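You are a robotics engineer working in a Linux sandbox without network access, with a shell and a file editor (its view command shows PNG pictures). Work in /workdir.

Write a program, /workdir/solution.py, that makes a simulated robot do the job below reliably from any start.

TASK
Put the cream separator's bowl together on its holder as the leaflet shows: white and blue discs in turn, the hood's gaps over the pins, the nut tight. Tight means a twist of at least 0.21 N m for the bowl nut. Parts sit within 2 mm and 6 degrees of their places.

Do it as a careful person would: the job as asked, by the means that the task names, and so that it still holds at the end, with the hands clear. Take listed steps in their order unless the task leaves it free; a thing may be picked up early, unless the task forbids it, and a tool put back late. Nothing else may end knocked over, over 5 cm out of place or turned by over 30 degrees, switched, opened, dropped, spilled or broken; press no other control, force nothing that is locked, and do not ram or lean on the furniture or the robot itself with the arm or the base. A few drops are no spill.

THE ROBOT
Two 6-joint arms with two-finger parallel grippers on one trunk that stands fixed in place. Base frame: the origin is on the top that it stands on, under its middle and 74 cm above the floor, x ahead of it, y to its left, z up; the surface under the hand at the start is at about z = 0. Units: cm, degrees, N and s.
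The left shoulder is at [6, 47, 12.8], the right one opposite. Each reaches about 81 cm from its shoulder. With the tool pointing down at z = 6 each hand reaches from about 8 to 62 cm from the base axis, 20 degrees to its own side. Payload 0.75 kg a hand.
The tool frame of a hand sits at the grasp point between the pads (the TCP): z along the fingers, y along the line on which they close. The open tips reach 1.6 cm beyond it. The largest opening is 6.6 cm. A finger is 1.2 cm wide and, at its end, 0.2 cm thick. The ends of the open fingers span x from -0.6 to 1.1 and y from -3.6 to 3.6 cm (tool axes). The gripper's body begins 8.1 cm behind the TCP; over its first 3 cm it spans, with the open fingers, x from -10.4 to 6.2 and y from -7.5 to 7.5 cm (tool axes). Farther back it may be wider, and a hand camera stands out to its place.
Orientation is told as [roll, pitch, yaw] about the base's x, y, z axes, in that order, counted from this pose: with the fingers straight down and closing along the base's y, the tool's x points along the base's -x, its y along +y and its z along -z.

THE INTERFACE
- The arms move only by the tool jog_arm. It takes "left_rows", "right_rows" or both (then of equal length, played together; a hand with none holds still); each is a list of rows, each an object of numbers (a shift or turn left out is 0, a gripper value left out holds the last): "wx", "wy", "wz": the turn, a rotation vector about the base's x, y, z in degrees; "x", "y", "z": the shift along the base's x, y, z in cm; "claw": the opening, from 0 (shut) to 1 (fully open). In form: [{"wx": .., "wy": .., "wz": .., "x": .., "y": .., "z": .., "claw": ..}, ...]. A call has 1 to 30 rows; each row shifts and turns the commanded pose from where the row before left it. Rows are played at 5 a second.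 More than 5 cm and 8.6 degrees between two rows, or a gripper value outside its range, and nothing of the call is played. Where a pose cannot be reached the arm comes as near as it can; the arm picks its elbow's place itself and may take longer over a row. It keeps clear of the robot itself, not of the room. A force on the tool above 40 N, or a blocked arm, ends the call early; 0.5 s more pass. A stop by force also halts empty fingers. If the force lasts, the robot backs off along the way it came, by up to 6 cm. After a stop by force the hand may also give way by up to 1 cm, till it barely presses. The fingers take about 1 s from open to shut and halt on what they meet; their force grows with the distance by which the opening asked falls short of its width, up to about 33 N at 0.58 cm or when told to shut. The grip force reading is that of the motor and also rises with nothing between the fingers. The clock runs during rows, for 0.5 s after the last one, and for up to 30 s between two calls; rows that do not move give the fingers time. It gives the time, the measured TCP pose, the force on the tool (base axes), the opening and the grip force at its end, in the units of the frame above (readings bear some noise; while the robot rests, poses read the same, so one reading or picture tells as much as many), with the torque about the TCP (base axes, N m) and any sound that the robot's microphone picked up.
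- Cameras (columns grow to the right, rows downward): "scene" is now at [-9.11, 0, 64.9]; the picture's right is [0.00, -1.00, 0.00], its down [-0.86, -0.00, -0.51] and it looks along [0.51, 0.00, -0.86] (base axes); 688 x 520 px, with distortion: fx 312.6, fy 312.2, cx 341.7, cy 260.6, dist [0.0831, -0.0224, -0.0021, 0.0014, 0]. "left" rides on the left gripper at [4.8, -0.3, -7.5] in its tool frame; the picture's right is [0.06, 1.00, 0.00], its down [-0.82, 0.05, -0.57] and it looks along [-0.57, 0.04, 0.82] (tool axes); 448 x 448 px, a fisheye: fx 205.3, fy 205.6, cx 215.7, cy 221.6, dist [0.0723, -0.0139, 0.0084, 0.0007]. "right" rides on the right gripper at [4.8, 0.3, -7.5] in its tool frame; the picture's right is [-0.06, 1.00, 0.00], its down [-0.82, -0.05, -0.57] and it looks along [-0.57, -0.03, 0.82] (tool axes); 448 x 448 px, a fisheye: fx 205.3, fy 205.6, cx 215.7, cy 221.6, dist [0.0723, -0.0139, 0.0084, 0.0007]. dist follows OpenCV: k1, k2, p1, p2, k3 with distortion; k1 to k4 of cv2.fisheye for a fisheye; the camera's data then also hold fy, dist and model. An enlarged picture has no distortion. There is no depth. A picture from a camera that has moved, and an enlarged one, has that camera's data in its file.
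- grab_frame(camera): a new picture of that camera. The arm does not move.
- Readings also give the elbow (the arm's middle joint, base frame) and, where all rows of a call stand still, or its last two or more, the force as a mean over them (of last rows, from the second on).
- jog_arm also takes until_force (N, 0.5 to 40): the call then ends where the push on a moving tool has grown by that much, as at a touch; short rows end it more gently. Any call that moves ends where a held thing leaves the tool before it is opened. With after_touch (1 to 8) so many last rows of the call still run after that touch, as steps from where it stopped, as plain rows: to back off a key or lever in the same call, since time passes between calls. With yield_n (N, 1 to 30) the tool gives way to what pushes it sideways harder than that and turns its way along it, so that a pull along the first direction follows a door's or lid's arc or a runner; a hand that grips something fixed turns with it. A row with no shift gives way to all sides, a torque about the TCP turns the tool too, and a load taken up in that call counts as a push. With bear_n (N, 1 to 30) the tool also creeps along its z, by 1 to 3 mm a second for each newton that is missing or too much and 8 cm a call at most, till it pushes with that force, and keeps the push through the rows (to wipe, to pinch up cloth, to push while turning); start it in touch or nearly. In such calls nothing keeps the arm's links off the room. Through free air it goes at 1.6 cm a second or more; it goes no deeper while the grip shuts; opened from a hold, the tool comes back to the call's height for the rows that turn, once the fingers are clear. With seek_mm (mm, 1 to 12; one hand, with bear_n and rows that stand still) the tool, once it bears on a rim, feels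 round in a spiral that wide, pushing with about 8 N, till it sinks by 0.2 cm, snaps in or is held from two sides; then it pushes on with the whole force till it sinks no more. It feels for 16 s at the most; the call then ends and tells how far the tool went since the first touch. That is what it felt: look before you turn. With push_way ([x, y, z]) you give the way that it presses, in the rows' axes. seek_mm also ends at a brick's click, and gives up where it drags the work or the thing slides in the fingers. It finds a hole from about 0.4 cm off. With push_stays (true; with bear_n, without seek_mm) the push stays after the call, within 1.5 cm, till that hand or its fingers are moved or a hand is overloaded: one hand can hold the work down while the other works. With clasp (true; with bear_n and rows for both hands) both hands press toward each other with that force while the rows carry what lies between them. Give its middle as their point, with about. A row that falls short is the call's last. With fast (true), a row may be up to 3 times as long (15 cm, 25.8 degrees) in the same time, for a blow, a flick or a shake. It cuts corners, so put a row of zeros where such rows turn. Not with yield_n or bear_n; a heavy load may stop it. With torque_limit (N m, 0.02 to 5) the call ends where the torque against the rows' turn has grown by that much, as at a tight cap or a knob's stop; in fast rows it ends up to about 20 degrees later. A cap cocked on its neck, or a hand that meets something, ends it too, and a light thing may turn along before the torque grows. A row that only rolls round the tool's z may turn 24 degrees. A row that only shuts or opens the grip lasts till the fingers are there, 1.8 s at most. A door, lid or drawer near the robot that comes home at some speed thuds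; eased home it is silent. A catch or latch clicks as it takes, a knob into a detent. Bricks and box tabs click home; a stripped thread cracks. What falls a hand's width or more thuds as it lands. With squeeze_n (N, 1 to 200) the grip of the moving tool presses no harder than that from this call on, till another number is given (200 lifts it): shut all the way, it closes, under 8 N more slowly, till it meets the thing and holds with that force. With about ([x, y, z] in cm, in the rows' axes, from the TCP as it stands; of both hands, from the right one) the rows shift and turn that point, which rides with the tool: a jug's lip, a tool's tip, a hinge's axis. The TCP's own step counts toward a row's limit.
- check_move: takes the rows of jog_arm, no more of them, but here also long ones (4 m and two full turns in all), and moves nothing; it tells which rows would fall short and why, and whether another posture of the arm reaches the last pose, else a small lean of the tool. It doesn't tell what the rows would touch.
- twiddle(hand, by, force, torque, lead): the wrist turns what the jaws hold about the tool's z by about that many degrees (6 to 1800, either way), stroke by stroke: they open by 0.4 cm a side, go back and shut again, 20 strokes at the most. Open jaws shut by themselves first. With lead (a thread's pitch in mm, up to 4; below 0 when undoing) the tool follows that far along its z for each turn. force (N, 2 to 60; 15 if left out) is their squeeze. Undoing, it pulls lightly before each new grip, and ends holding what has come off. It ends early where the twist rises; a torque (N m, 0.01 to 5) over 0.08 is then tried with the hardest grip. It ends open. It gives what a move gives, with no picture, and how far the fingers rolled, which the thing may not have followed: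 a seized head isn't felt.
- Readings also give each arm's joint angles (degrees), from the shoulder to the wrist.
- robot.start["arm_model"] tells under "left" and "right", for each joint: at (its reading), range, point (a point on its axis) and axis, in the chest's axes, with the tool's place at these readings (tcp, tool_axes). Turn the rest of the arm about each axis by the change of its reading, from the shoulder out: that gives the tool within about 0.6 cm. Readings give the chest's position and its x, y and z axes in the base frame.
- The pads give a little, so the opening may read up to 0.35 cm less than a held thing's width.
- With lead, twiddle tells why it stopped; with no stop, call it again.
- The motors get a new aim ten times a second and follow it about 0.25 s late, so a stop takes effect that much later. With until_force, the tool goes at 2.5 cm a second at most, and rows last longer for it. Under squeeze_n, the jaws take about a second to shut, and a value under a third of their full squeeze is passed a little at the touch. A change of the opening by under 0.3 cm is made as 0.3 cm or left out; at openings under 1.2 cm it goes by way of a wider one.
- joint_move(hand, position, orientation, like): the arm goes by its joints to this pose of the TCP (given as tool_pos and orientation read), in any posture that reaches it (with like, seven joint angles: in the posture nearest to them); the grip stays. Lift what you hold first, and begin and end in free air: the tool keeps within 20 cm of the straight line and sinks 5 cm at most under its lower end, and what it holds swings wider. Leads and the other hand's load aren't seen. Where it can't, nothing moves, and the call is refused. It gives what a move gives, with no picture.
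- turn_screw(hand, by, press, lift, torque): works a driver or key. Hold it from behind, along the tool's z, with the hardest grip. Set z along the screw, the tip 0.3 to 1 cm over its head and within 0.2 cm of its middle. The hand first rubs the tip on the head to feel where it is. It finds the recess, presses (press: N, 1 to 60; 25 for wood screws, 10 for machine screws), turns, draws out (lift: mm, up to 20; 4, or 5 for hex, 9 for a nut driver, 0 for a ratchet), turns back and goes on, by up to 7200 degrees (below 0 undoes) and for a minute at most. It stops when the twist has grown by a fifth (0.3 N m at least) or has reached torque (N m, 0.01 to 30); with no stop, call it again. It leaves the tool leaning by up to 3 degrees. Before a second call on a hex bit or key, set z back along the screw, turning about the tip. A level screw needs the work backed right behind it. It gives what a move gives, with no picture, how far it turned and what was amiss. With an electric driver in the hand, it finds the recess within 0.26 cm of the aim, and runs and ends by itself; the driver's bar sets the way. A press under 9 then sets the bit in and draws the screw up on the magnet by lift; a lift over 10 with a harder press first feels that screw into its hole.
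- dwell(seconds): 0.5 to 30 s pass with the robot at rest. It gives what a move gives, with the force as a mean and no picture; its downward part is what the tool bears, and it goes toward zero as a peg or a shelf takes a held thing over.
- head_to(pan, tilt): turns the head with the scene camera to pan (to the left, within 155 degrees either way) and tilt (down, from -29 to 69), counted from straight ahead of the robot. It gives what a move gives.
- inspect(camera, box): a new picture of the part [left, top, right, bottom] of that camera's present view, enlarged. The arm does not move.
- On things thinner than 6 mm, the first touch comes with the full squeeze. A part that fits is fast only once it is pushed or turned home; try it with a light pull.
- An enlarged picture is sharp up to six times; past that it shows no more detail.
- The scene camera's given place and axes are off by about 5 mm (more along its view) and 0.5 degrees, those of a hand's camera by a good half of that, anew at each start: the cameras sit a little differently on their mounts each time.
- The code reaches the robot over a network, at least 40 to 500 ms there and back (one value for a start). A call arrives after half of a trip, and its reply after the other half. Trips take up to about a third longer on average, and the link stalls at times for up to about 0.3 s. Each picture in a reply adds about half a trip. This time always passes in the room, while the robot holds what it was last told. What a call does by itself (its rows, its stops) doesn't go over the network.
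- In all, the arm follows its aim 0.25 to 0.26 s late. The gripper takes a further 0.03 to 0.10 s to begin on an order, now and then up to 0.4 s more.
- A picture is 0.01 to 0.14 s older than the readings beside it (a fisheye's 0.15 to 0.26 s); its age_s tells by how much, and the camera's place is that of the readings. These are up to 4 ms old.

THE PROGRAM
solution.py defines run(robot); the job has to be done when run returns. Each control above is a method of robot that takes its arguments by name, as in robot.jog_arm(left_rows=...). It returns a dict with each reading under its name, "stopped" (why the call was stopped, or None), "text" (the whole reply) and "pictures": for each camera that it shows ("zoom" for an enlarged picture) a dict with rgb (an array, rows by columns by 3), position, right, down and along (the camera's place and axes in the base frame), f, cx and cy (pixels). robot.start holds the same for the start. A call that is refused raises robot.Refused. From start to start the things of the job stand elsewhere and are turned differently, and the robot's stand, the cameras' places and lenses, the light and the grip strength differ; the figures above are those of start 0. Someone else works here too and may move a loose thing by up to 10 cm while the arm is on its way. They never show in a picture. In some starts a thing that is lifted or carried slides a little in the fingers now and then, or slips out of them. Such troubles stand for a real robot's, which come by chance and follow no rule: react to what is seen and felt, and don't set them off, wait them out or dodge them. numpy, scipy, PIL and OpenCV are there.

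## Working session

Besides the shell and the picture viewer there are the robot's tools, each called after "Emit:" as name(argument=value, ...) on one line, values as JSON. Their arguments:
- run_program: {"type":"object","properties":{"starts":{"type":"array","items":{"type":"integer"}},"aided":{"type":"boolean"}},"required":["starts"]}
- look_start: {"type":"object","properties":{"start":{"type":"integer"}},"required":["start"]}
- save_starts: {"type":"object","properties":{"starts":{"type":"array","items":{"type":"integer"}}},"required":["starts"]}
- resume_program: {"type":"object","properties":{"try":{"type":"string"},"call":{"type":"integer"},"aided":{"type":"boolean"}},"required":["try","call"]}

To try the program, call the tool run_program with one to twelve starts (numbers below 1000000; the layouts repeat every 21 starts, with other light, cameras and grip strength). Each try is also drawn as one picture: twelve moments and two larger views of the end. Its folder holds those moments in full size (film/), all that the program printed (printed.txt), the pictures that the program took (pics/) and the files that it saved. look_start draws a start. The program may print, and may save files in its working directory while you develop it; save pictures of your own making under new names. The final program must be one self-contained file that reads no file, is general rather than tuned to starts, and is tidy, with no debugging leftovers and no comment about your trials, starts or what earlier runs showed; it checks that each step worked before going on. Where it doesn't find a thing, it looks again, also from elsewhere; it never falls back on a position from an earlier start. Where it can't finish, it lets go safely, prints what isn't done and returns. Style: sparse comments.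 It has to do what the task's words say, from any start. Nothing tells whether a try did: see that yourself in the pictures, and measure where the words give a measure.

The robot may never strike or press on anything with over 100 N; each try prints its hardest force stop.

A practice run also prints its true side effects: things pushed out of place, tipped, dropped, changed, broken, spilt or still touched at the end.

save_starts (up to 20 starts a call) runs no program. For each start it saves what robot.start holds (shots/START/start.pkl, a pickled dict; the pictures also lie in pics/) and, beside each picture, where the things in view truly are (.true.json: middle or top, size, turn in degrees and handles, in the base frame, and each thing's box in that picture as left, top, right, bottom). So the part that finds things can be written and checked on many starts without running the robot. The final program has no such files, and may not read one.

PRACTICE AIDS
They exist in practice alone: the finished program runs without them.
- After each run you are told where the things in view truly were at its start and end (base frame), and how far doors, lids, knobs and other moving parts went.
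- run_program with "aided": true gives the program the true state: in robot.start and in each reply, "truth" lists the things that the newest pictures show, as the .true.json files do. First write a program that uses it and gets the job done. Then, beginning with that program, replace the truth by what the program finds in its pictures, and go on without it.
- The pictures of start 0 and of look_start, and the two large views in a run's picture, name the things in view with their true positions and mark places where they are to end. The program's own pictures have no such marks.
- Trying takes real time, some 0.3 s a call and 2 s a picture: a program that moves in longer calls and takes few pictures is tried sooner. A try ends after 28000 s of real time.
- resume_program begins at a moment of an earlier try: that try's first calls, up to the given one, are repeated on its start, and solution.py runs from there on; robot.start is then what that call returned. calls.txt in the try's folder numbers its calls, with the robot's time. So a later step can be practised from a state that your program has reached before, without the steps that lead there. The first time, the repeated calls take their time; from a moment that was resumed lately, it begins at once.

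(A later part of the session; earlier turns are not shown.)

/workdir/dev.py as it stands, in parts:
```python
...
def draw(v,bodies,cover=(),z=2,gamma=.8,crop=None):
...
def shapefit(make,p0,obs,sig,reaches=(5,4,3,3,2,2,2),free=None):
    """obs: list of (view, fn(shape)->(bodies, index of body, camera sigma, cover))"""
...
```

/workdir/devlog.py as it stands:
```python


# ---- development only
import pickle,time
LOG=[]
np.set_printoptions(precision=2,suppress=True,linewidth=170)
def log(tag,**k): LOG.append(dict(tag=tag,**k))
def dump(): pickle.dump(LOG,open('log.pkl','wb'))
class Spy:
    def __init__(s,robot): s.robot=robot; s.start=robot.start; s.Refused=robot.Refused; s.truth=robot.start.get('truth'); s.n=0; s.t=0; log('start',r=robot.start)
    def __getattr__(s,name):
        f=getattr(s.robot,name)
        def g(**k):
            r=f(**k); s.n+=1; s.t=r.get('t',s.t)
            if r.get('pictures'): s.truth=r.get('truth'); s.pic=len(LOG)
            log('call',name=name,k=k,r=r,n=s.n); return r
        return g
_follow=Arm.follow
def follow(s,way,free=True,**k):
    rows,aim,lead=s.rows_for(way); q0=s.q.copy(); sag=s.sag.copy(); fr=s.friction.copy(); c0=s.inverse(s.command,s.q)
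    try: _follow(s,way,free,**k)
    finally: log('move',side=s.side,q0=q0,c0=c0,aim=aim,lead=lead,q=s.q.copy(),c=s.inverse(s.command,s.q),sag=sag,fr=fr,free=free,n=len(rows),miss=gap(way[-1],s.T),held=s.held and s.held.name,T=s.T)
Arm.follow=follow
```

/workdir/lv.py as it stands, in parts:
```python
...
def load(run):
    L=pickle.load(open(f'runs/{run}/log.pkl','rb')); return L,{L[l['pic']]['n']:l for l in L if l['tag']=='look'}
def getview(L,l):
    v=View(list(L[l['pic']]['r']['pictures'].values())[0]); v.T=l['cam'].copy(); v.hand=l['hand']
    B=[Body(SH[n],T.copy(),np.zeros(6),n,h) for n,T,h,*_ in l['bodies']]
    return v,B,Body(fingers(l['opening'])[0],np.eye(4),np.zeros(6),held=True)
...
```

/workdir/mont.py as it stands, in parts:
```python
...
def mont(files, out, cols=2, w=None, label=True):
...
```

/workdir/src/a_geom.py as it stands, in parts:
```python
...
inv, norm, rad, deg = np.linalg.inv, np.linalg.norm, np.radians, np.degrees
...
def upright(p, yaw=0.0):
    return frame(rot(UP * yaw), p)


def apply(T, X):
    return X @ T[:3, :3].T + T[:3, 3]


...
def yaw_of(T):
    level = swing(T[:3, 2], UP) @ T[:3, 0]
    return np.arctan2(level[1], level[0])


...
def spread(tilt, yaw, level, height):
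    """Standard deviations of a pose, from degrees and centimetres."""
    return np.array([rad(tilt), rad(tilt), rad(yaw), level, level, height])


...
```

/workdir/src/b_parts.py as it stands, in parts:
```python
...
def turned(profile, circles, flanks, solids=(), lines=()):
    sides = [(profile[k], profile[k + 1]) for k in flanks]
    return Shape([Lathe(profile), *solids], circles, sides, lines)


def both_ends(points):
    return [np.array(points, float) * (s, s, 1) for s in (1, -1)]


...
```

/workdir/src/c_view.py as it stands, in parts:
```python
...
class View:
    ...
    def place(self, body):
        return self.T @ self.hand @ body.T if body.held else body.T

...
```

Emit:
run_program(starts=[0,4], aided=true)

```text
start 0: the program ran to its end; ended at 901 s after 467 calls; force stops 0; side effects: none; picture: runs/009_start0/film.png
truly, at the start (base frame, cm): bowl base middle [3.8, 29.4, 5.3], turned 47.0 degrees; sealing ring middle [27.7, -47.7, 1.5], turned -79.0 degrees; distributor cone middle [42.8, 36.9, 2.9], turned -19.0 degrees; white disc middle [26.8, 7.3, 3.0], turned -101.0 degrees; blue disc middle [21.0, -36.2, 3.0], turned -94.0 degrees; white disc middle [35.8, 5.5, 3.0], turned -101.0 degrees; blue disc middle [28.5, 16.3, 3.0], turned -101.0 degrees; white disc middle [21.6, -27.0, 3.0], turned -94.0 degrees; blue disc middle [31.4, -18.4, 3.0], turned -94.0 degrees; white disc middle [22.3, -17.8, 3.0], turned -94.0 degrees; blue disc middle [30.2, 25.3, 3.0], turned -101.0 degrees; white disc middle [37.5, 14.6, 3.0], turned -101.0 degrees; red top disc middle [30.8, -27.6, 3.7], turned -94.0 degrees; bowl hood middle [51.7, -38.2, 3.6], turned 53.0 degrees; bowl nut middle [39.0, -49.3, 0.7], turned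 87.0 degrees; drying board middle [33.0, 15.4, 2.3], turned -101.0 degrees
truly, at the end (base frame, cm): bowl base middle [26.5, -4.9, 6.7], turned 89.0 degrees; sealing ring middle [26.5, -4.9, 3.4], turned -23.0 degrees; distributor cone middle [26.5, -4.9, 6.4], turned -73.0 degrees; white disc middle [26.5, -4.9, 4.6], turned -107.0 degrees; blue disc middle [26.5, -4.9, 7.0], turned -67.0 degrees; white disc middle [26.6, -4.9, 5.2], turned -116.0 degrees; blue disc middle [26.5, -4.9, 4.9], turned -117.0 degrees; white disc middle [26.5, -4.9, 7.3], turned -85.0 degrees; blue disc middle [26.6, -4.9, 6.3], turned -80.0 degrees; white disc middle [26.6, -4.9, 6.6], turned -93.0 degrees; blue disc middle [26.6, -4.9, 5.6], turned -125.0 degrees; white disc middle [26.6, -5.0, 5.9], turned -125.0 degrees; red top disc middle [26.5, -4.9, 8.4], turned -70.0 degrees; bowl hood middle [26.4, -5.0, 8.0], turned 173.0 degrees; bowl nut middle [26.5, -4.9, 12.3], turned 3.0 degrees; ring rest middle [27.7, -47.7, 0.7], turned -79.0 degrees
05 -0.23 -0.47]
   lower 5.6 miss [ 0.13  0.15 -0.01] [1.1, 0.8, 0.9]
414 728s mid: seen 68 sup 0.76 jump 0.0d 0.28 | bowl hood s0.76 [26.51 -5.28  9.29] y-89 t0.5 err [0.01 0.02 0.19] y176.0 t1
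   lower 3.0999999999999996 miss [-0.09 -0.07 -1.27] [1.3, -0.8, 13.0]
417 732s down: seen 122 sup 0.72 jump 0.1d 0.32 | bowl hood s0.78 [26.51 -4.99  8.03] y-90 t1.2 err [0.01 0.01 0.03] y174.0 t1
421 737s placed: seen 95 sup 0.71 jump 0.0d 0.24 | bowl hood s0.90 [26.43 -5.09  8.15] y-91 t0.4 err [-0.07 -0.09  0.15] y174.0 t0
TRUE ([26.5, -5.0, 8.0], 174.0, 0)
== nut 421
424 746s above: seen 0 sup 0.00 jump 0.0d 0.00 | bowl nut s1.00 [ 39.47 -49.23   0.75] y87 t0.8 err [0.47 0.07 0.05] y87.0 t0
429 752s at: seen 0 sup 0.00 jump 0.0d 0.00 | bowl nut s0.99 [ 39.49 -49.16   0.67] y87 t1.1 err [ 0.49  0.14 -0.03] y87.0 t0
grip 2.96 18.6 None
434 759s lifted: seen 0 sup 0.00 jump 0.0d 0.00 | bowl nut s0.98 [ 39.51 -49.33   4.72] y87 t1.0 err [0.51 0.07 0.02] y87.0 t0
grip 2.96 18.4 [0.22 0.02 1.86]
438 770s align: seen 249 sup 0.64 jump 0.1d 0.31 | bowl nut s0.98 [26.68 -4.44 12.79] y154 t0.1 err [-0.02  0.06  0.09] y154.0 t1
   off [-0.18 -0.56  0.26] [ 0.1  -0.07 -0.  ]
444 776s align: seen 245 sup 0.60 jump 0.2d 0.28 | bowl nut s0.95 [26.32 -5.03 13.03] y154 t1.0 err [-0.08  0.07  0.13] y154.0 t0
   off [0.18 0.01 0.03] [ 1.04  0.08 -0.  ]
449 782s align: seen 245 sup 0.59 jump 0.2d 0.26 | bowl nut s0.91 [26.47 -5.14 12.81] y153 t0.0 err [-0.13  0.06  0.11] y154.0 t1
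   off [0.03 0.15 0.24] [-0.02  0.   -0.  ]
453 787s align: seen 243 sup 0.55 jump 0.2d 0.24 | bowl nut s0.93 [26.53 -5.01 13.15] y153 t0.5 err [-0.07 -0.01  0.15] y154.0 t1
   off [-0.02  0.01 -0.1 ] [0.31 0.34 0.  ]
   lower 11.1 miss [ 0.12 -0.09 -0.75] [2.3, 3.1, 12.4]
457 793s on: seen 248 sup 0.64 jump 0.2d 0.30 | bowl nut s0.96 [26.43 -4.86 12.48] y154 t0.5 err [-0.07  0.04  0.18] y154.0 t0
 -114.6]
right_wrist_force: [0.2, 1.2, 0.6]
right_mean force: [0.37, 0.85, 0.55]
right_wrist_torque: [0.03, -0.12, 0.07]
right_opening: 6.54
right_finger_force: 0.0
right_joint angles: [61.4, 22.1, 0.0, 76.4, 6.1, 82.3, 175.1]
right_elbow: [14.0, -32.29, 38.4]
chest position: [0.02, 0.0, 12.79]
chest axes: [[1.0, 0.0, 0.0], [0.0, 1.0, 0.0], [0.0, 0.0, 1.0]]
head pan, tilt: [0.0, 59.6]
fingers rolled: 153.0
strokes: 5 None [26.29, -5.43, 14.1] []
([26.5, -4.9, 12.3], 4.0, 0)
 the arm has no room for the strokes [26.46, -5.67, 14.17] []
([26.5, -4.9, 12.3], 3.0, 0)
465 889s end: seen 329 sup 0.53 jump 0.3d 0.27

start 4: the program ran to its end; ended at 717 s after 456 calls; force stops 0; side effects: none; picture: runs/009_start4/film.png
truly, at the start (base frame, cm): bowl base middle [43.4, 29.9, 5.3], turned -148.0 degrees; sealing ring middle [28.4, -49.9, 1.5], turned -72.0 degrees; distributor cone middle [45.8, 13.2, 2.9], turned -52.0 degrees; white disc middle [19.8, 6.0, 3.0], turned -82.0 degrees; blue disc middle [19.6, -37.0, 3.0], turned -84.0 degrees; white disc middle [28.9, 7.3, 3.0], turned -82.0 degrees; blue disc middle [18.5, 15.1, 3.0], turned -82.0 degrees; white disc middle [18.7, -27.9, 3.0], turned -84.0 degrees; blue disc middle [27.0, -17.8, 3.0], turned -84.0 degrees; white disc middle [17.8, -18.7, 3.0], turned -84.0 degrees; blue disc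 middle [17.2, 24.2, 3.0], turned -82.0 degrees; white disc middle [27.6, 16.4, 3.0], turned -82.0 degrees; red top disc middle [27.8, -27.0, 3.7], turned -84.0 degrees; bowl hood middle [44.4, -16.7, 3.6], turned -111.0 degrees; bowl nut middle [41.9, -42.7, 0.7], turned -1.0 degrees; drying board middle [23.1, 15.7, 2.3], turned -82.0 degrees
truly, at the end (base frame, cm): bowl base middle [26.5, -5.0, 6.7], turned 88.0 degrees; sealing ring middle [26.5, -5.0, 3.4], turned -29.0 degrees; distributor cone middle [26.5, -4.9, 6.4], turned -84.0 degrees; white disc middle [26.5, -5.0, 5.2], turned -82.0 degrees; white disc middle [26.5, -5.0, 4.6], turned -94.0 degrees; blue disc middle [26.5, -5.0, 4.9], turned -86.0 degrees; blue disc middle [26.4, -5.0, 6.3], turned -80.0 degrees; white disc middle [26.5, -5.0, 6.6], turned -87.0 degrees; blue disc middle [26.5, -5.0, 5.6], turned -88.0 degrees; white disc middle [26.5, -5.0, 5.9], turned -99.0 degrees; red top disc middle [26.5, -5.0, 8.4], turned -63.0 degrees; bowl hood middle [26.6, -5.0, 8.0], turned -1.0 degrees; bowl nut middle [26.5, -5.0, 12.3], turned -118.0 degrees; ring rest middle [28.4, -49.9, 0.7], turned -72.0 degrees; bowl rest middle [26.5, 38.0, 1.0], turned -90.0 degrees; drying board middle [23.3, -27.4, 2.3], turned -84.0 degrees
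 0.06 -0.18  0.09] y1.0 t1
   off [-0.06  0.04  0.01] [ 0.49  0.05 -0.21]
   lower 5.6 miss [ 0.04  0.27 -0.19] [0.1, 1.8, 1.9]
402 616s mid: seen 88 sup 0.81 jump 0.0d 0.12 | bowl hood s0.82 [26.36 -5.1   9.41] y88 t0.8 err [-0.04 -0.1   0.11] y0.0 t0
   lower 3.0999999999999996 miss [-0.03  0.13 -1.39] [-1.2, -1.1, 14.2]
405 619s down: seen 118 sup 0.76 jump 0.1d 0.17 | bowl hood s0.79 [26.47 -5.09  8.15] y92 t0.3 err [-0.03 -0.19  0.15] y2.0 t0
409 623s placed: seen 92 sup 0.73 jump 0.0d 0.13 | bowl hood s0.85 [26.51 -5.03  8.17] y92 t0.4 err [ 0.01 -0.13  0.17] y2.0 t0
TRUE ([26.5, -4.9, 8.0], 2.0, 0)
== nut 409
412 630s above: seen 0 sup 0.00 jump 0.0d 0.00 | bowl nut s0.98 [ 41.59 -42.64   0.85] y-1 t1.1 err [-0.31  0.06  0.15] y-1.0 t0
418 636s at: seen 0 sup 0.00 jump 0.0d 0.00 | bowl nut s0.95 [ 41.55 -42.74   0.84] y-1 t1.2 err [-0.35 -0.04  0.14] y-1.0 t0
grip 2.97 16.5 None
422 642s lifted: seen 0 sup 0.00 jump 0.0d 0.00 | bowl nut s0.95 [ 41.68 -42.95   5.  ] y-1 t0.9 err [-0.32  0.05  0.1 ] y-1.0 t0
grip 2.97 16.4 [0.3  0.02 2.03]
426 650s align: seen 247 sup 0.62 jump 0.2d 0.36 | bowl nut s0.98 [27.23 -4.43 12.29] y34 t3.6 err [-0.07 -0.13 -0.31] y34.0 t4
   off [-0.75 -0.66  0.78] [ 3.52 -0.9   0.  ]
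432 656s align: seen 263 sup 0.59 jump 0.2d 0.37 | bowl nut s0.89 [26.66 -5.02 13.01] y34 t1.1 err [-0.04 -0.12 -0.49] y34.0 t1
   off [-0.15  0.05  0.04] [-0.92  0.65  0.  ]
437 661s align: seen 253 sup 0.59 jump 0.2d 0.33 | bowl nut s0.85 [26.56 -4.98 12.92] y34 t0.2 err [-0.04 -0.08 -0.38] y34.0 t2
   off [-0.06 -0.02  0.14] [ 0.2 -0.  -0. ]
442 666s align: seen 254 sup 0.61 jump 0.2d 0.36 | bowl nut s0.86 [26.46 -4.99 12.92] y34 t0.4 err [-0.04 -0.09 -0.48] y34.0 t2
   off [ 0.03 -0.02  0.13] [ 0.29 -0.24  0.  ]
   lower 11.1 miss [ 0.03  0.02 -0.19] [1.1, -0.6, 5.5]
448 673s on: seen 251 sup 0.50 jump 0.2d 0.22 | bowl nut s0.97 [26.49 -4.99 12.5 ] y34 t0.5 err [-0.01 -0.09  0.1 ] y34.0 t1
_wrist_force: [-1.7, -0.5, 0.1]
right_wrist_torque: [-0.15, -0.13, 0.03]
right_opening: 3.4
right_finger_force: 13.1
right_joint angles: [65.0, 20.7, 0.0, 79.7, -2.3, 76.4, 175.3]
right_elbow: [12.89, -32.28, 38.8]
chest position: [0.01, -0.0, 12.8]
chest axes: [[1.0, 0.0, 0.0], [0.0, 1.0, 0.0], [0.0, 0.0, 1.0]]
head pan, tilt: [-8.5, 52.8]
fingers rolled: 165.0
strokes: 5
stopped: the arm has no room for the strokes the arm has no room for the strokes [26.52, -4.92, 13.43] []
([26.5, -5.0, 12.3], -118.0, 0)
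454 706s end: seen 278 sup 0.52 jump 0.2d 0.31
```

```bash
cd /workdir; export OMP_NUM_THREADS=1; sed -n '/== hood/,/== nut/p' runs/009_start4/printed.txt | cut -c1-180;  sed -n '/== hood/,/== nut/p' runs/009_start0/printed.txt | cut -c1-180 | head -12; python3 lv.py 009_start4 3 -1.15 375 385 402 403 406 409 449 451 454
```

```text
== hood 375
hood twist -85.2886686334216
378 586s above: seen 0 sup 0.00 jump 0.0d 0.00 | bowl hood s0.79 [ 44.26 -16.73   3.76] y-23 t0.7 err [-0.14 -0.03  0.16] y-111.0 t0
385 593s at: seen 0 sup 0.00 jump 0.0d 0.00 | bowl hood s0.89 [ 44.19 -16.86   3.65] y-23 t1.1 err [-0.21 -0.16  0.05] y-111.0 t0
grip 3.65 26.8 None
390 598s lifted: seen 0 sup 0.00 jump 0.0d 0.00 | bowl hood s0.72 [ 44.25 -16.68   7.5 ] y-22 t0.8 err [-0.15 -0.08  0.1 ] y-111.0 t0
grip 3.65 27.2 [2.45 0.01 7.18]
394 607s align: seen 162 sup 0.83 jump 0.1d 0.21 | bowl hood s0.82 [26.9  -4.98 16.22] y90 t0.4 err [-0.   -0.18  0.12] y0.0 t0
   off [-0.38 -0.01 -0.21] [-0.23  0.28  0.02]
400 613s align: seen 148 sup 0.80 jump 0.1d 0.23 | bowl hood s0.88 [26.56 -5.08 15.99] y90 t0.5 err [ 0.06 -0.18  0.09] y1.0 t1
   off [-0.06  0.04  0.01] [ 0.49  0.05 -0.21]
   lower 5.6 miss [ 0.04  0.27 -0.19] [0.1, 1.8, 1.9]
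402 616s mid: seen 88 sup 0.81 jump 0.0d 0.12 | bowl hood s0.82 [26.36 -5.1   9.41] y88 t0.8 err [-0.04 -0.1   0.11] y0.0 t0
   lower 3.0999999999999996 miss [-0.03  0.13 -1.39] [-1.2, -1.1, 14.2]
405 619s down: seen 118 sup 0.76 jump 0.1d 0.17 | bowl hood s0.79 [26.47 -5.09  8.15] y92 t0.3 err [-0.03 -0.19  0.15] y2.0 t0
409 623s placed: seen 92 sup 0.73 jump 0.0d 0.13 | bowl hood s0.85 [26.51 -5.03  8.17] y92 t0.4 err [ 0.01 -0.13  0.17] y2.0 t0
TRUE ([26.5, -4.9, 8.0], 2.0, 0)
== nut 409
== hood 386
hood twist -73.89887890194844
389 690s above: seen 0 sup 0.00 jump 0.0d 0.00 | bowl hood s0.76 [ 52.16 -38.01   3.84] y145 t0.7 err [0.46 0.19 0.24] y53.0 t0
395 697s at: seen 0 sup 0.00 jump 0.0d 0.00 | bowl hood s0.85 [ 52.11 -37.96   3.79] y145 t0.7 err [0.41 0.24 0.19] y53.0 t0
grip 3.64 22.6 None
400 705s lifted: seen 0 sup 0.00 jump 0.0d 0.00 | bowl hood s0.79 [ 52.07 -38.     7.68] y147 t0.6 err [0.37 0.2  0.18] y52.0 t0
grip 3.64 22.5 [ 2.36 -0.01  7.34]
404 715s align: seen 164 sup 0.88 jump 0.1d 0.33 | bowl hood s0.79 [26.47 -4.28 15.98] y-95 t5.6 err [-0.13  0.12  0.28] y173.0 t6
   off [ 0.22 -0.36  0.06] [-5.14  2.18  4.96]
410 722s align: seen 135 sup 0.91 jump 0.1d 0.38 | bowl hood s0.89 [26.52 -4.94 15.91] y-88 t0.2 err [-0.08  0.06  0.11] y178.0 t1
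   off [-0.04 -0.07  0.09] [ 0.16 -0.16 -1.87]
412 724s align: seen 128 sup 0.87 jump 0.1d 0.39 | bowl hood s0.89 [26.49 -4.98 16.02] y-90 t0.2 err [-0.11  0.02  0.12] y177.0 t1
```

View /workdir/pics/a.png

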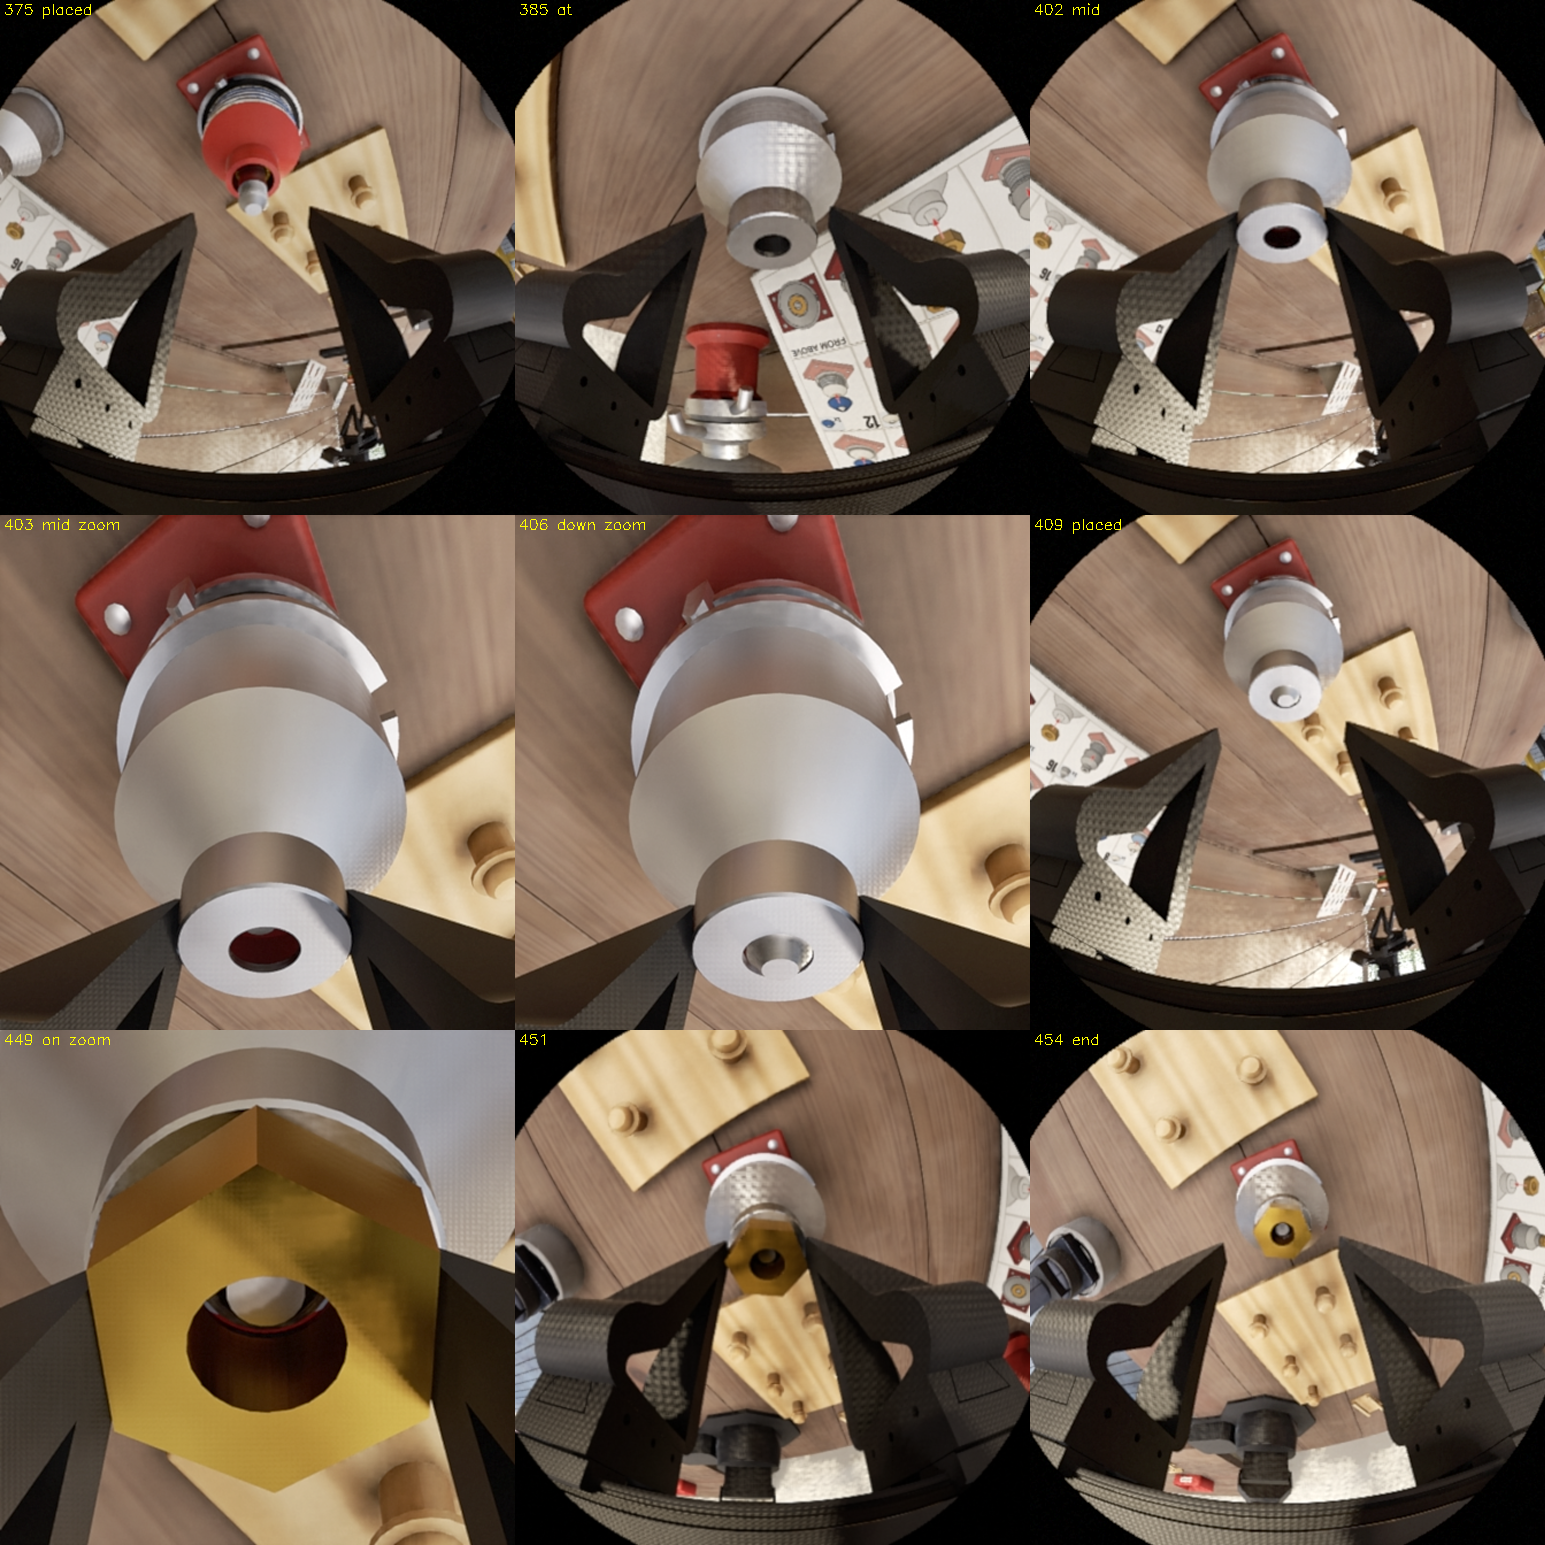

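```bash
cd /workdir; export OMP_NUM_THREADS=1; rm pics/a.png; cat > t6.py <<'E'
from lv import *
for run in ('009_start4','009_start0'):
    L,K=load(run); C=[l for l in L if l['tag']=='call']
    for i,l in enumerate(C):
        if l['name']=='twiddle':
            p=[c for c in C[:i] if 't' in c['r']][-1]['r']; r=l['r']
            print(run,l['n'],r['t']-p['t'],p['right_joint angles'],r['right_joint angles'],p['right_tool_pos'],r['right_tool_pos'],{k:v for k,v in r.items() if not k.startswith(('left_','right_','chest','head','truth','text','pictures'))})
names='rf hf rw zw rn zn rh gw gr'.split()
def make(p):
    rf,hf,rw,zw,rn,zn,rh,gw,gr=p; xo=np.sqrt(rf*rf-gw*gw)
    G=[l for y in (gw,-gw) for e in ([(gr,y,hf),(xo,y,hf)],[(xo,y,0),(xo,y,hf)]) for l in both_ends(e)]
    return turned([(rw,0),(rw,zw),(rn,zn),(rn,7.2)],[(rf,hf),(rw,hf),(rw,zw),(rn,zn),(rn,7.2),(rh,7.2)],[0,1,2],lines=G)
p0=[4,.5,3.54,3.74,1.82,5.74,.75,.5,3.5]; obs=[]
for run in ('009_start4','009_start0'):
    L,K=load(run)
    for n,l in K.items():
        if 'zoom' in l['what'] and l['bodies'][0][0]=='bowl hood':
            v,B,c=getview(L,l); b=B[0]; b.shape=make(p0); b.sigma=spread(3,3,.5,.5); t=[t for t in L[l['pic']]['r']['truth'] if t['name']=='bowl hood'][0]
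            b.T=b.T@upright([0,0,0],rad(t['yaw'])-yaw_of(v.place(b))); obs.append((v,B,[0],None,[c]))
p,s=shapefit(make,p0,obs,np.full(9,.1),reaches=(6,5,4,3,3,2,2,2,2),free=[0,1,2,3,4,5])
print(dict(zip(names,p.round(2).tolist())))
ims=[]
for o in obs:
    T=o[0].place(o[1][0]); P=apply(T,np.array([3.8*np.sign(apply(inv(T),o[0].T[:3,3])[0]),0,.3])); ims.append(draw(o[0],o[1],o[4],z=3,crop=(P,150)))
mont(ims,'pics/a.png',5)
E
python3 t6.py
```

```text
009_start4 450 30.0 [65.1, 21.7, 0.0, 78.0, -2.3, 76.9, 2.4] [65.0, 20.7, 0.0, 79.7, -2.3, 76.4, 175.3] [26.68, -4.34, 13.49] [26.52, -4.92, 13.43] {'stopped': 'the arm has no room for the strokes', 't': 703.2, 'fingers rolled': 165.0, 'strokes': 5}
009_start0 459 66.39999999999998 [61.6, 21.8, 0.0, 77.0, 5.0, 80.9, -2.8] [61.4, 22.1, 0.0, 76.4, 6.1, 82.3, 175.1] [26.58, -5.35, 13.99] [26.29, -5.43, 14.1] {'stopped': None, 't': 859.5, 'fingers rolled': 153.0, 'strokes': 5}
009_start0 461 27.100000000000023 [61.4, 22.1, 0.0, 76.4, 6.1, 82.3, 175.1] [60.7, 22.1, 0.0, 76.3, 6.9, 82.9, 175.0] [26.29, -5.43, 14.1] [26.46, -5.67, 14.17] {'stopped': 'the arm has no room for the strokes', 't': 886.6, 'fingers rolled': 3.0, 'strokes': 3}
{'rf': 4.02, 'hf': 0.5, 'rw': 3.56, 'zw': 3.77, 'rn': 1.83, 'zn': 5.77, 'rh': 0.75, 'gw': 0.45, 'gr': 3.5}
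```

View /workdir/pics/a.png

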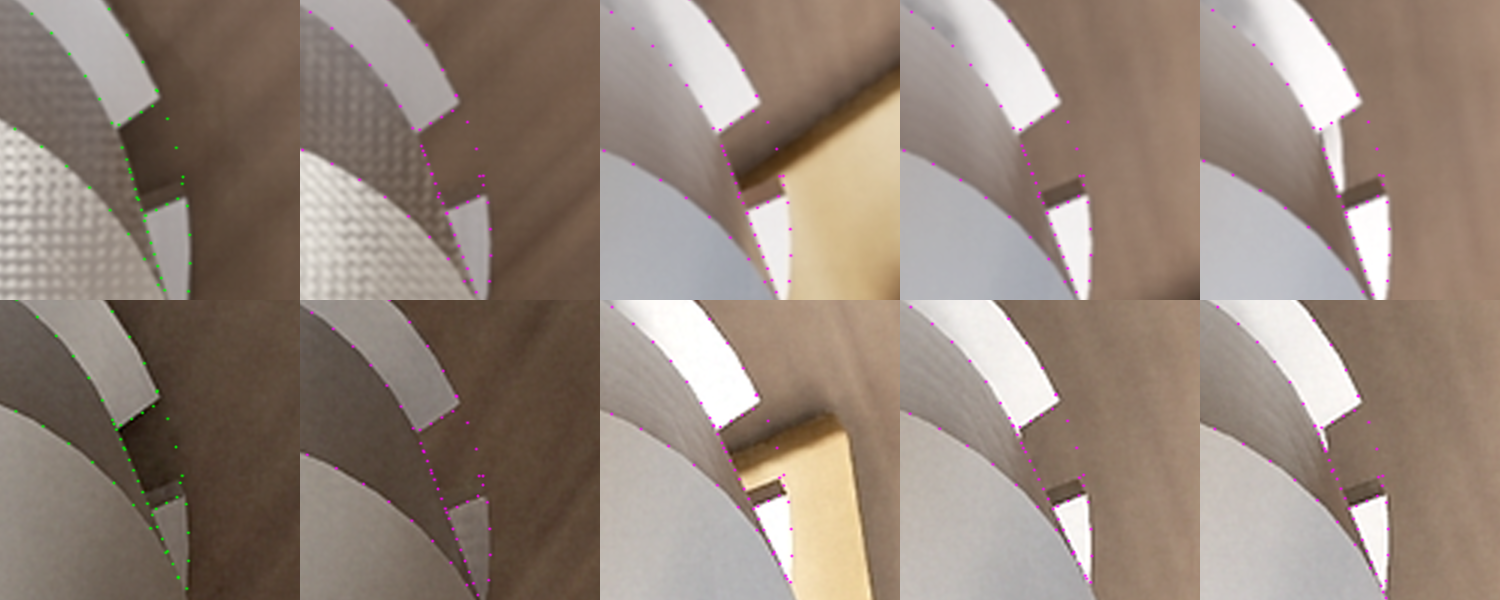

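```bash
cd /workdir; ls; wc -l src/*.py x4.py devlog.py lv.py dev.py; cat src/a_geom.py src/b_parts.py
```

```text
dev.py
devlog.py
exp2.py
explib.py
fing.py
fing2.py
hy.py
kin.py
kin2.py
lv.py
m1.py
m2.py
m3.py
mont.py
pics
runs
shape.py
sheet.py
shots
solution.py
src
start0
t1.py
t2.py
t3.py
t4.py
t5.py
t6.py
vis0.py
x3.py
x4.py
  191 src/a_geom.py
   64 src/b_parts.py
  195 src/c_view.py
  211 src/d_arm.py
  154 x4.py
   23 devlog.py
   21 lv.py
   43 dev.py
  902 total
"""Puts the cream separator's bowl together on its holder, guided by the cameras."""
import cv2
import numpy as np
from scipy.spatial import ConvexHull
from scipy.spatial.transform import Rotation

inv, norm, rad, deg = np.linalg.inv, np.linalg.norm, np.radians, np.degrees
UP = np.array([0.0, 0.0, 1.0])


# ---------------------------------------------------------------- geometry

def rot(vector):
    return cv2.Rodrigues(np.array(vector, float))[0]


def rotvec(R):
    return Rotation.from_matrix(R).as_rotvec()


def frame(R=np.eye(3), p=(0, 0, 0)):
    T = np.eye(4)
    T[:3, :3], T[:3, 3] = R, p
    return T


def upright(p, yaw=0.0):
    return frame(rot(UP * yaw), p)


def apply(T, X):
    return X @ T[:3, :3].T + T[:3, 3]


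def unit(v):
    return v / np.maximum(norm(v, axis=-1, keepdims=True), 1e-12)


def nudged(T, step):
    """T turned about its own origin by step[:3] and shifted by step[3:]."""
    return frame(rot(step[:3]) @ T[:3, :3], T[:3, 3] + step[3:])


def gap(A, B):
    """The step that takes B to A."""
    return np.r_[rotvec(A[:3, :3] @ B[:3, :3].T), A[:3, 3] - B[:3, 3]]


def swing(a, b):
    """The shortest turn from direction a to direction b."""
    axis = np.cross(a, b)
    return rot(unit(axis) * np.arctan2(norm(axis), a @ b))


def yaw_of(T):
    level = swing(T[:3, 2], UP) @ T[:3, 0]
    return np.arctan2(level[1], level[0])


def tilt_of(T):
    return deg(np.arccos(np.clip(T[2, 2], -1, 1)))


def wrap(angle, period=2 * np.pi):
    return (angle + period / 2) % period - period / 2


def spread(tilt, yaw, level, height):
    """Standard deviations of a pose, from degrees and centimetres."""
    return np.array([rad(tilt), rad(tilt), rad(yaw), level, level, height])


# ------------------------------------------------------------------ shapes

class Lathe:
    """A solid of revolution, given by (radius, height) pairs from the bottom up."""

    def __init__(self, profile, at=(0, 0, 0)):
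        self.at = np.array(at, float)
        bands = [(*a, *b) for a, b in zip(profile, profile[1:]) if b[1] > a[1]]
        self.r0, self.z0, self.r1, self.z1 = np.array(bands, float).T
        self.middle = self.at + UP * (self.z0[0] + self.z1[-1]) / 2
        self.reach = np.hypot(max(r for r, _ in profile), (self.z1[-1] - self.z0[0]) / 2)

    def blocks(self, X, eye, grow):
        X, d = (X - self.at)[:, None], (eye - X)[:, None]
        dz = np.where(abs(d[..., 2]) < 1e-6, 1e-6, d[..., 2])
        ta, tb = (self.z0 - X[..., 2]) / dz, (self.z1 - X[..., 2]) / dz
        lo, hi = np.maximum(np.minimum(ta, tb), 1e-4), np.minimum(np.maximum(ta, tb), 1)
        slope = (self.r1 - self.r0) / (self.z1 - self.z0)
        r, dr = self.r0 + grow + slope * (X[..., 2] - self.z0), slope * dz
        a = (d[..., :2] ** 2).sum(-1) - dr ** 2
        b = (X[..., :2] * d[..., :2]).sum(-1) - r * dr
        c = (X[..., :2] ** 2).sum(-1) - r ** 2
        nearest = np.clip(-b / np.where(a > 1e-9, a, 1e-9), lo, hi)
        inside = np.min([(a * t + 2 * b) * t + c for t in (lo, hi, nearest)], axis=0) < 0
        return (inside & (hi > lo)).any(1)


class Hull:
    """The convex solid around some points."""

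    def __init__(self, points):
        points = np.array(points, float)
        self.planes = np.unique(ConvexHull(points).equations.round(6), axis=0)
        self.middle = (points.min(0) + points.max(0)) / 2
        self.reach = norm(points - self.middle, axis=1).max()

    def blocks(self, X, eye, grow):
        height = X @ self.planes[:, :3].T + self.planes[:, 3] - grow
        rate = (eye - X) @ self.planes[:, :3].T
        t = -height / np.where(abs(rate) < 1e-9, 1e-9, rate)
        enter = np.where(rate <= -1e-9, t, 0).max(1)
        leave = np.where(rate > -1e-9, t, 1).min(1)
        return np.maximum(enter, 0) < np.minimum(leave, 1)


def blocked(solids, X, eye, grow):
    out = np.zeros(len(X), bool)
    way = unit(X - eye)
    for solid in solids:
        to = solid.middle - eye
        near = np.flatnonzero((to @ to - (way @ to) ** 2 < (solid.reach + 0.5) ** 2) & ~out)
        if len(near):
            out[near] = solid.blocks(X[near], eye, grow)
    return out


def rectangle(x, y, z):
    return [(x, y, z), (-x, y, z), (-x, -y, z), (x, -y, z)]


def loop(corners):
    return list(zip(corners, corners[1:] + corners[:1]))


class Shape:
    """Solids, and the circles, flanks and lines on them that show as edges.

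    A circle is (radius, height, wall, x, y); wall is the height of a thin band
    below it, negative where the band faces inward.
    """

    def __init__(self, solids, circles=(), flanks=(), lines=()):
        self.solids = list(solids)
        self.circles = [np.r_[c, 0, 0, 0][:5] for c in circles]
        self.flanks = list(flanks)
        self.lines = [np.array(line, float) for line in lines]

    def edges(self, eye, f, pitch=3.0):
        """Points on the edges that show from eye, some pixels apart, and their directions."""
        lines = list(self.lines)
        for (r0, z0), (r1, z1) in self.flanks:
            c = (r0 + (r1 - r0) / (z1 - z0) * (eye[2] - z0)) / max(norm(eye[:2]), 1e-6)
            if abs(c) < 0.97:
                for a in np.arctan2(eye[1], eye[0]) + np.array([1, -1]) * np.arccos(c):
                    u = np.array([np.cos(a), np.sin(a), 0])
                    lines.append(np.array([u * r0 + UP * z0, u * r1 + UP * z1]))
        X, D, E = [], [], []
        for k, (r, z, wall, x, y) in enumerate(self.circles):
            n = int(np.clip(2 * np.pi * r * f / norm(eye - (x, y, z)) / pitch, 8, 90))
            a = np.arange(n) * 2 * np.pi / n
            out = np.c_[np.cos(a), np.sin(a), np.zeros(n)]
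            top = r * out + (x, y, z)
            band = wall * f * (out * (eye - top)).sum(1) / ((eye - top) ** 2).sum(1)
            wide = band > 2.5
            top[(band > 0) & ~wide, 2] -= abs(wall) / 2
            X += [top, top[wide] - UP * abs(wall)]
            D.append(np.cross(UP, np.r_[out, out[wide]]))
            E.append(np.full(n + wide.sum(), k))
        for k, (a, b) in enumerate(lines, len(self.circles)):
            angle = np.arccos(min(unit(a - eye) @ unit(b - eye), 1))
            n = int(np.clip(angle * f / pitch, 1, 50))
            X.append(a + (np.arange(n)[:, None] + 0.75) / (n + 0.5) * (b - a))
            D.append(np.tile(unit(b - a), (n, 1)))
            E.append(np.full(n, k))
        X, D, E = np.vstack(X), np.vstack(D), np.concatenate(E)
        seen = ~blocked(self.solids, X, eye, -0.02)
        return X[seen], D[seen], E[seen]


class Body:
    """A shape at a pose that is known to within sigma; a held one's pose is in the tool's frame."""

    def __init__(self, shape, T, sigma, name="", held=False):
        self.shape, self.T, self.sigma, self.name, self.held = shape, T, sigma, name, held
        self.support, self.seen = 0.0, 0

    @property
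    def p(self):
        return self.T[:3, 3]


# The parts, each with its origin in the middle of its foot (cm).

def turned(profile, circles, flanks, solids=(), lines=()):
    sides = [(profile[k], profile[k + 1]) for k in flanks]
    return Shape([Lathe(profile), *solids], circles, sides, lines)


def both_ends(points):
    return [np.array(points, float) * (s, s, 1) for s in (1, -1)]


PIN = [(r, y, z) for r in (3.7, 4.11) for y, z in
       ((0.3, 1.2), (0.3, 2.64), (0.06, 3), (-0.06, 3), (-0.3, 2.64), (-0.3, 1.2))]
PIN_EDGES = ((0, 1), (1, 2), (3, 4), (4, 5), (6, 7), (7, 8), (9, 10), (10, 11), (1, 7), (2, 8), (3, 9), (4, 10), (6, 11))
PIN_LINES = [line for a, b in PIN_EDGES for line in both_ends([PIN[a], PIN[b]])]
GAP_LINES = [line for y in (0.45, -0.45) for line in both_ends([(3.55, y, 0.5), (3.98, y, 0.5)])]
HEXAGON = [(1.732 * np.cos(a), 1.732 * np.sin(a)) for a in rad(np.arange(30, 390, 60))]

BASE = turned([(3.8, 1.2), (3.8, 1.8), (3.06, 1.8), (2.96, 2.1), (0.7, 2.1), (0.7, 10), (0.39, 10.6)],
              [(3.8, 1.8, 0.6), (3, 2.1, 0.3), (0.7, 2.1), (0.39, 10.6)], [4, 5],
              [Hull(p) for p in both_ends(PIN)], PIN_LINES)
RING = Shape([], [(3.55, 0.4, 0.4), (3.15, 0.4, -0.4)])
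CONE = turned([(2.75, 0), (2.75, 0.07), (1.35, 1.7), (1.05, 1.7), (1.05, 5.2), (0.92, 5.7)],
              [(2.75, 0.07, 0.07), (1.35, 1.7), (0.75, 5.7)], [1, 3])
DISC = turned([(3, 0), (3, 0.25), (1.45, 2)], [(3, 0.25, 0.25), (1.1, 2)], [1])
TOP_DISC = turned([(3, 0), (3, 0.25), (1.4, 2), (1.4, 3.4)], [(3, 0.25, 0.25), (1.4, 3.4), (1.1, 3.4)], [1, 2])
HOOD = turned([(4, 0), (4, 0.5), (3.54, 0.5), (3.54, 3.74), (1.82, 5.74), (1.82, 7.2)],
              [(4, 0.5), (3.54, 0.5), (3.54, 3.74), (1.82, 5.74), (1.8, 7.2), (0.73, 7.2)], [2, 3, 4],
              lines=GAP_LINES)
NUT = Shape([Hull([(x, y, z) for x, y in HEXAGON for z in (0, 1.3)])], [(0.72, 1.3)],
            lines=[line for z in (0, 1.3) for line in loop([(x, y, z) for x, y in HEXAGON])])
HOLDER = Shape([Hull(rectangle(5.12, 3.52, 0) + rectangle(5.12, 3.52, 1.03)),
                Hull(rectangle(2.43, 1.82, 1) + rectangle(2.43, 1.82, 2.5))],
               [(0.36, 1.22, 0, x, y) for x, y, _ in rectangle(4.12, 2.52, 0)],
               lines=loop(rectangle(5.12, 3.52, 1.03)) + loop(rectangle(2.43, 1.82, 2.5))
               + loop(rectangle(1.52, 0.92, 2.5)))


def pegs(side):
    """Where the pegs stand on the board left (1) or right (-1) of the holder."""
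    return np.array([(x, y, 2) for x in (-9.2, 0, 9.2) for y in (-4.6, 4.6) if (x, y) != (-side * 9.2, 4.6)])


def board(side):
    """A drying board with all its discs."""
    solids = [Hull(rectangle(13.79, 8.98, 0) + rectangle(13.79, 8.98, 0.97))]
    solids += [Lathe([(3, 0), (3, 0.25), (1.4, 2), (1.4, 3.4)], p) for p in pegs(side)]
    return Shape(solids, [(3, 2.25, 0.25, x, y) for x, y, _ in pegs(side)], lines=loop(rectangle(13.79, 8.98, 0.97)))


def fingers(opening):
    """The two fingers in the tool's frame."""
    wedge = [(1.0, -0.1, 1.65), (-0.3, -0.1, 1.65), (1.0, 0.3, 1.65), (-2.7, 0.5, -5.3),
             (1.9, 0.5, -3.6), (2.05, 2.9, -3.6), (-2.7, 3, -5.3)]
    knuckle = [(x, y, z) for x in (-2.5, 2.5) for y in (0.55, 3.5) for z in (-3.6, -8)]
    tip = [[(0.75, 0, 1.6), (-0.22, 0, 1.6)], [(-0.22, 0, 1.6), (-2.32, 0.57, -4.07)],
           [(0.75, 0.2, 1.6), (1.49, 1.75, -2.07)]]

    def pair(points):
        return [(np.array(points) + (0, opening / 2, 0)) * (1, s, 1) for s in (1, -1)]
    return (Shape([Hull(p) for p in pair(wedge) + pair(knuckle)]),
            Shape([], lines=[line for ends in tip for line in pair(ends)]))
```

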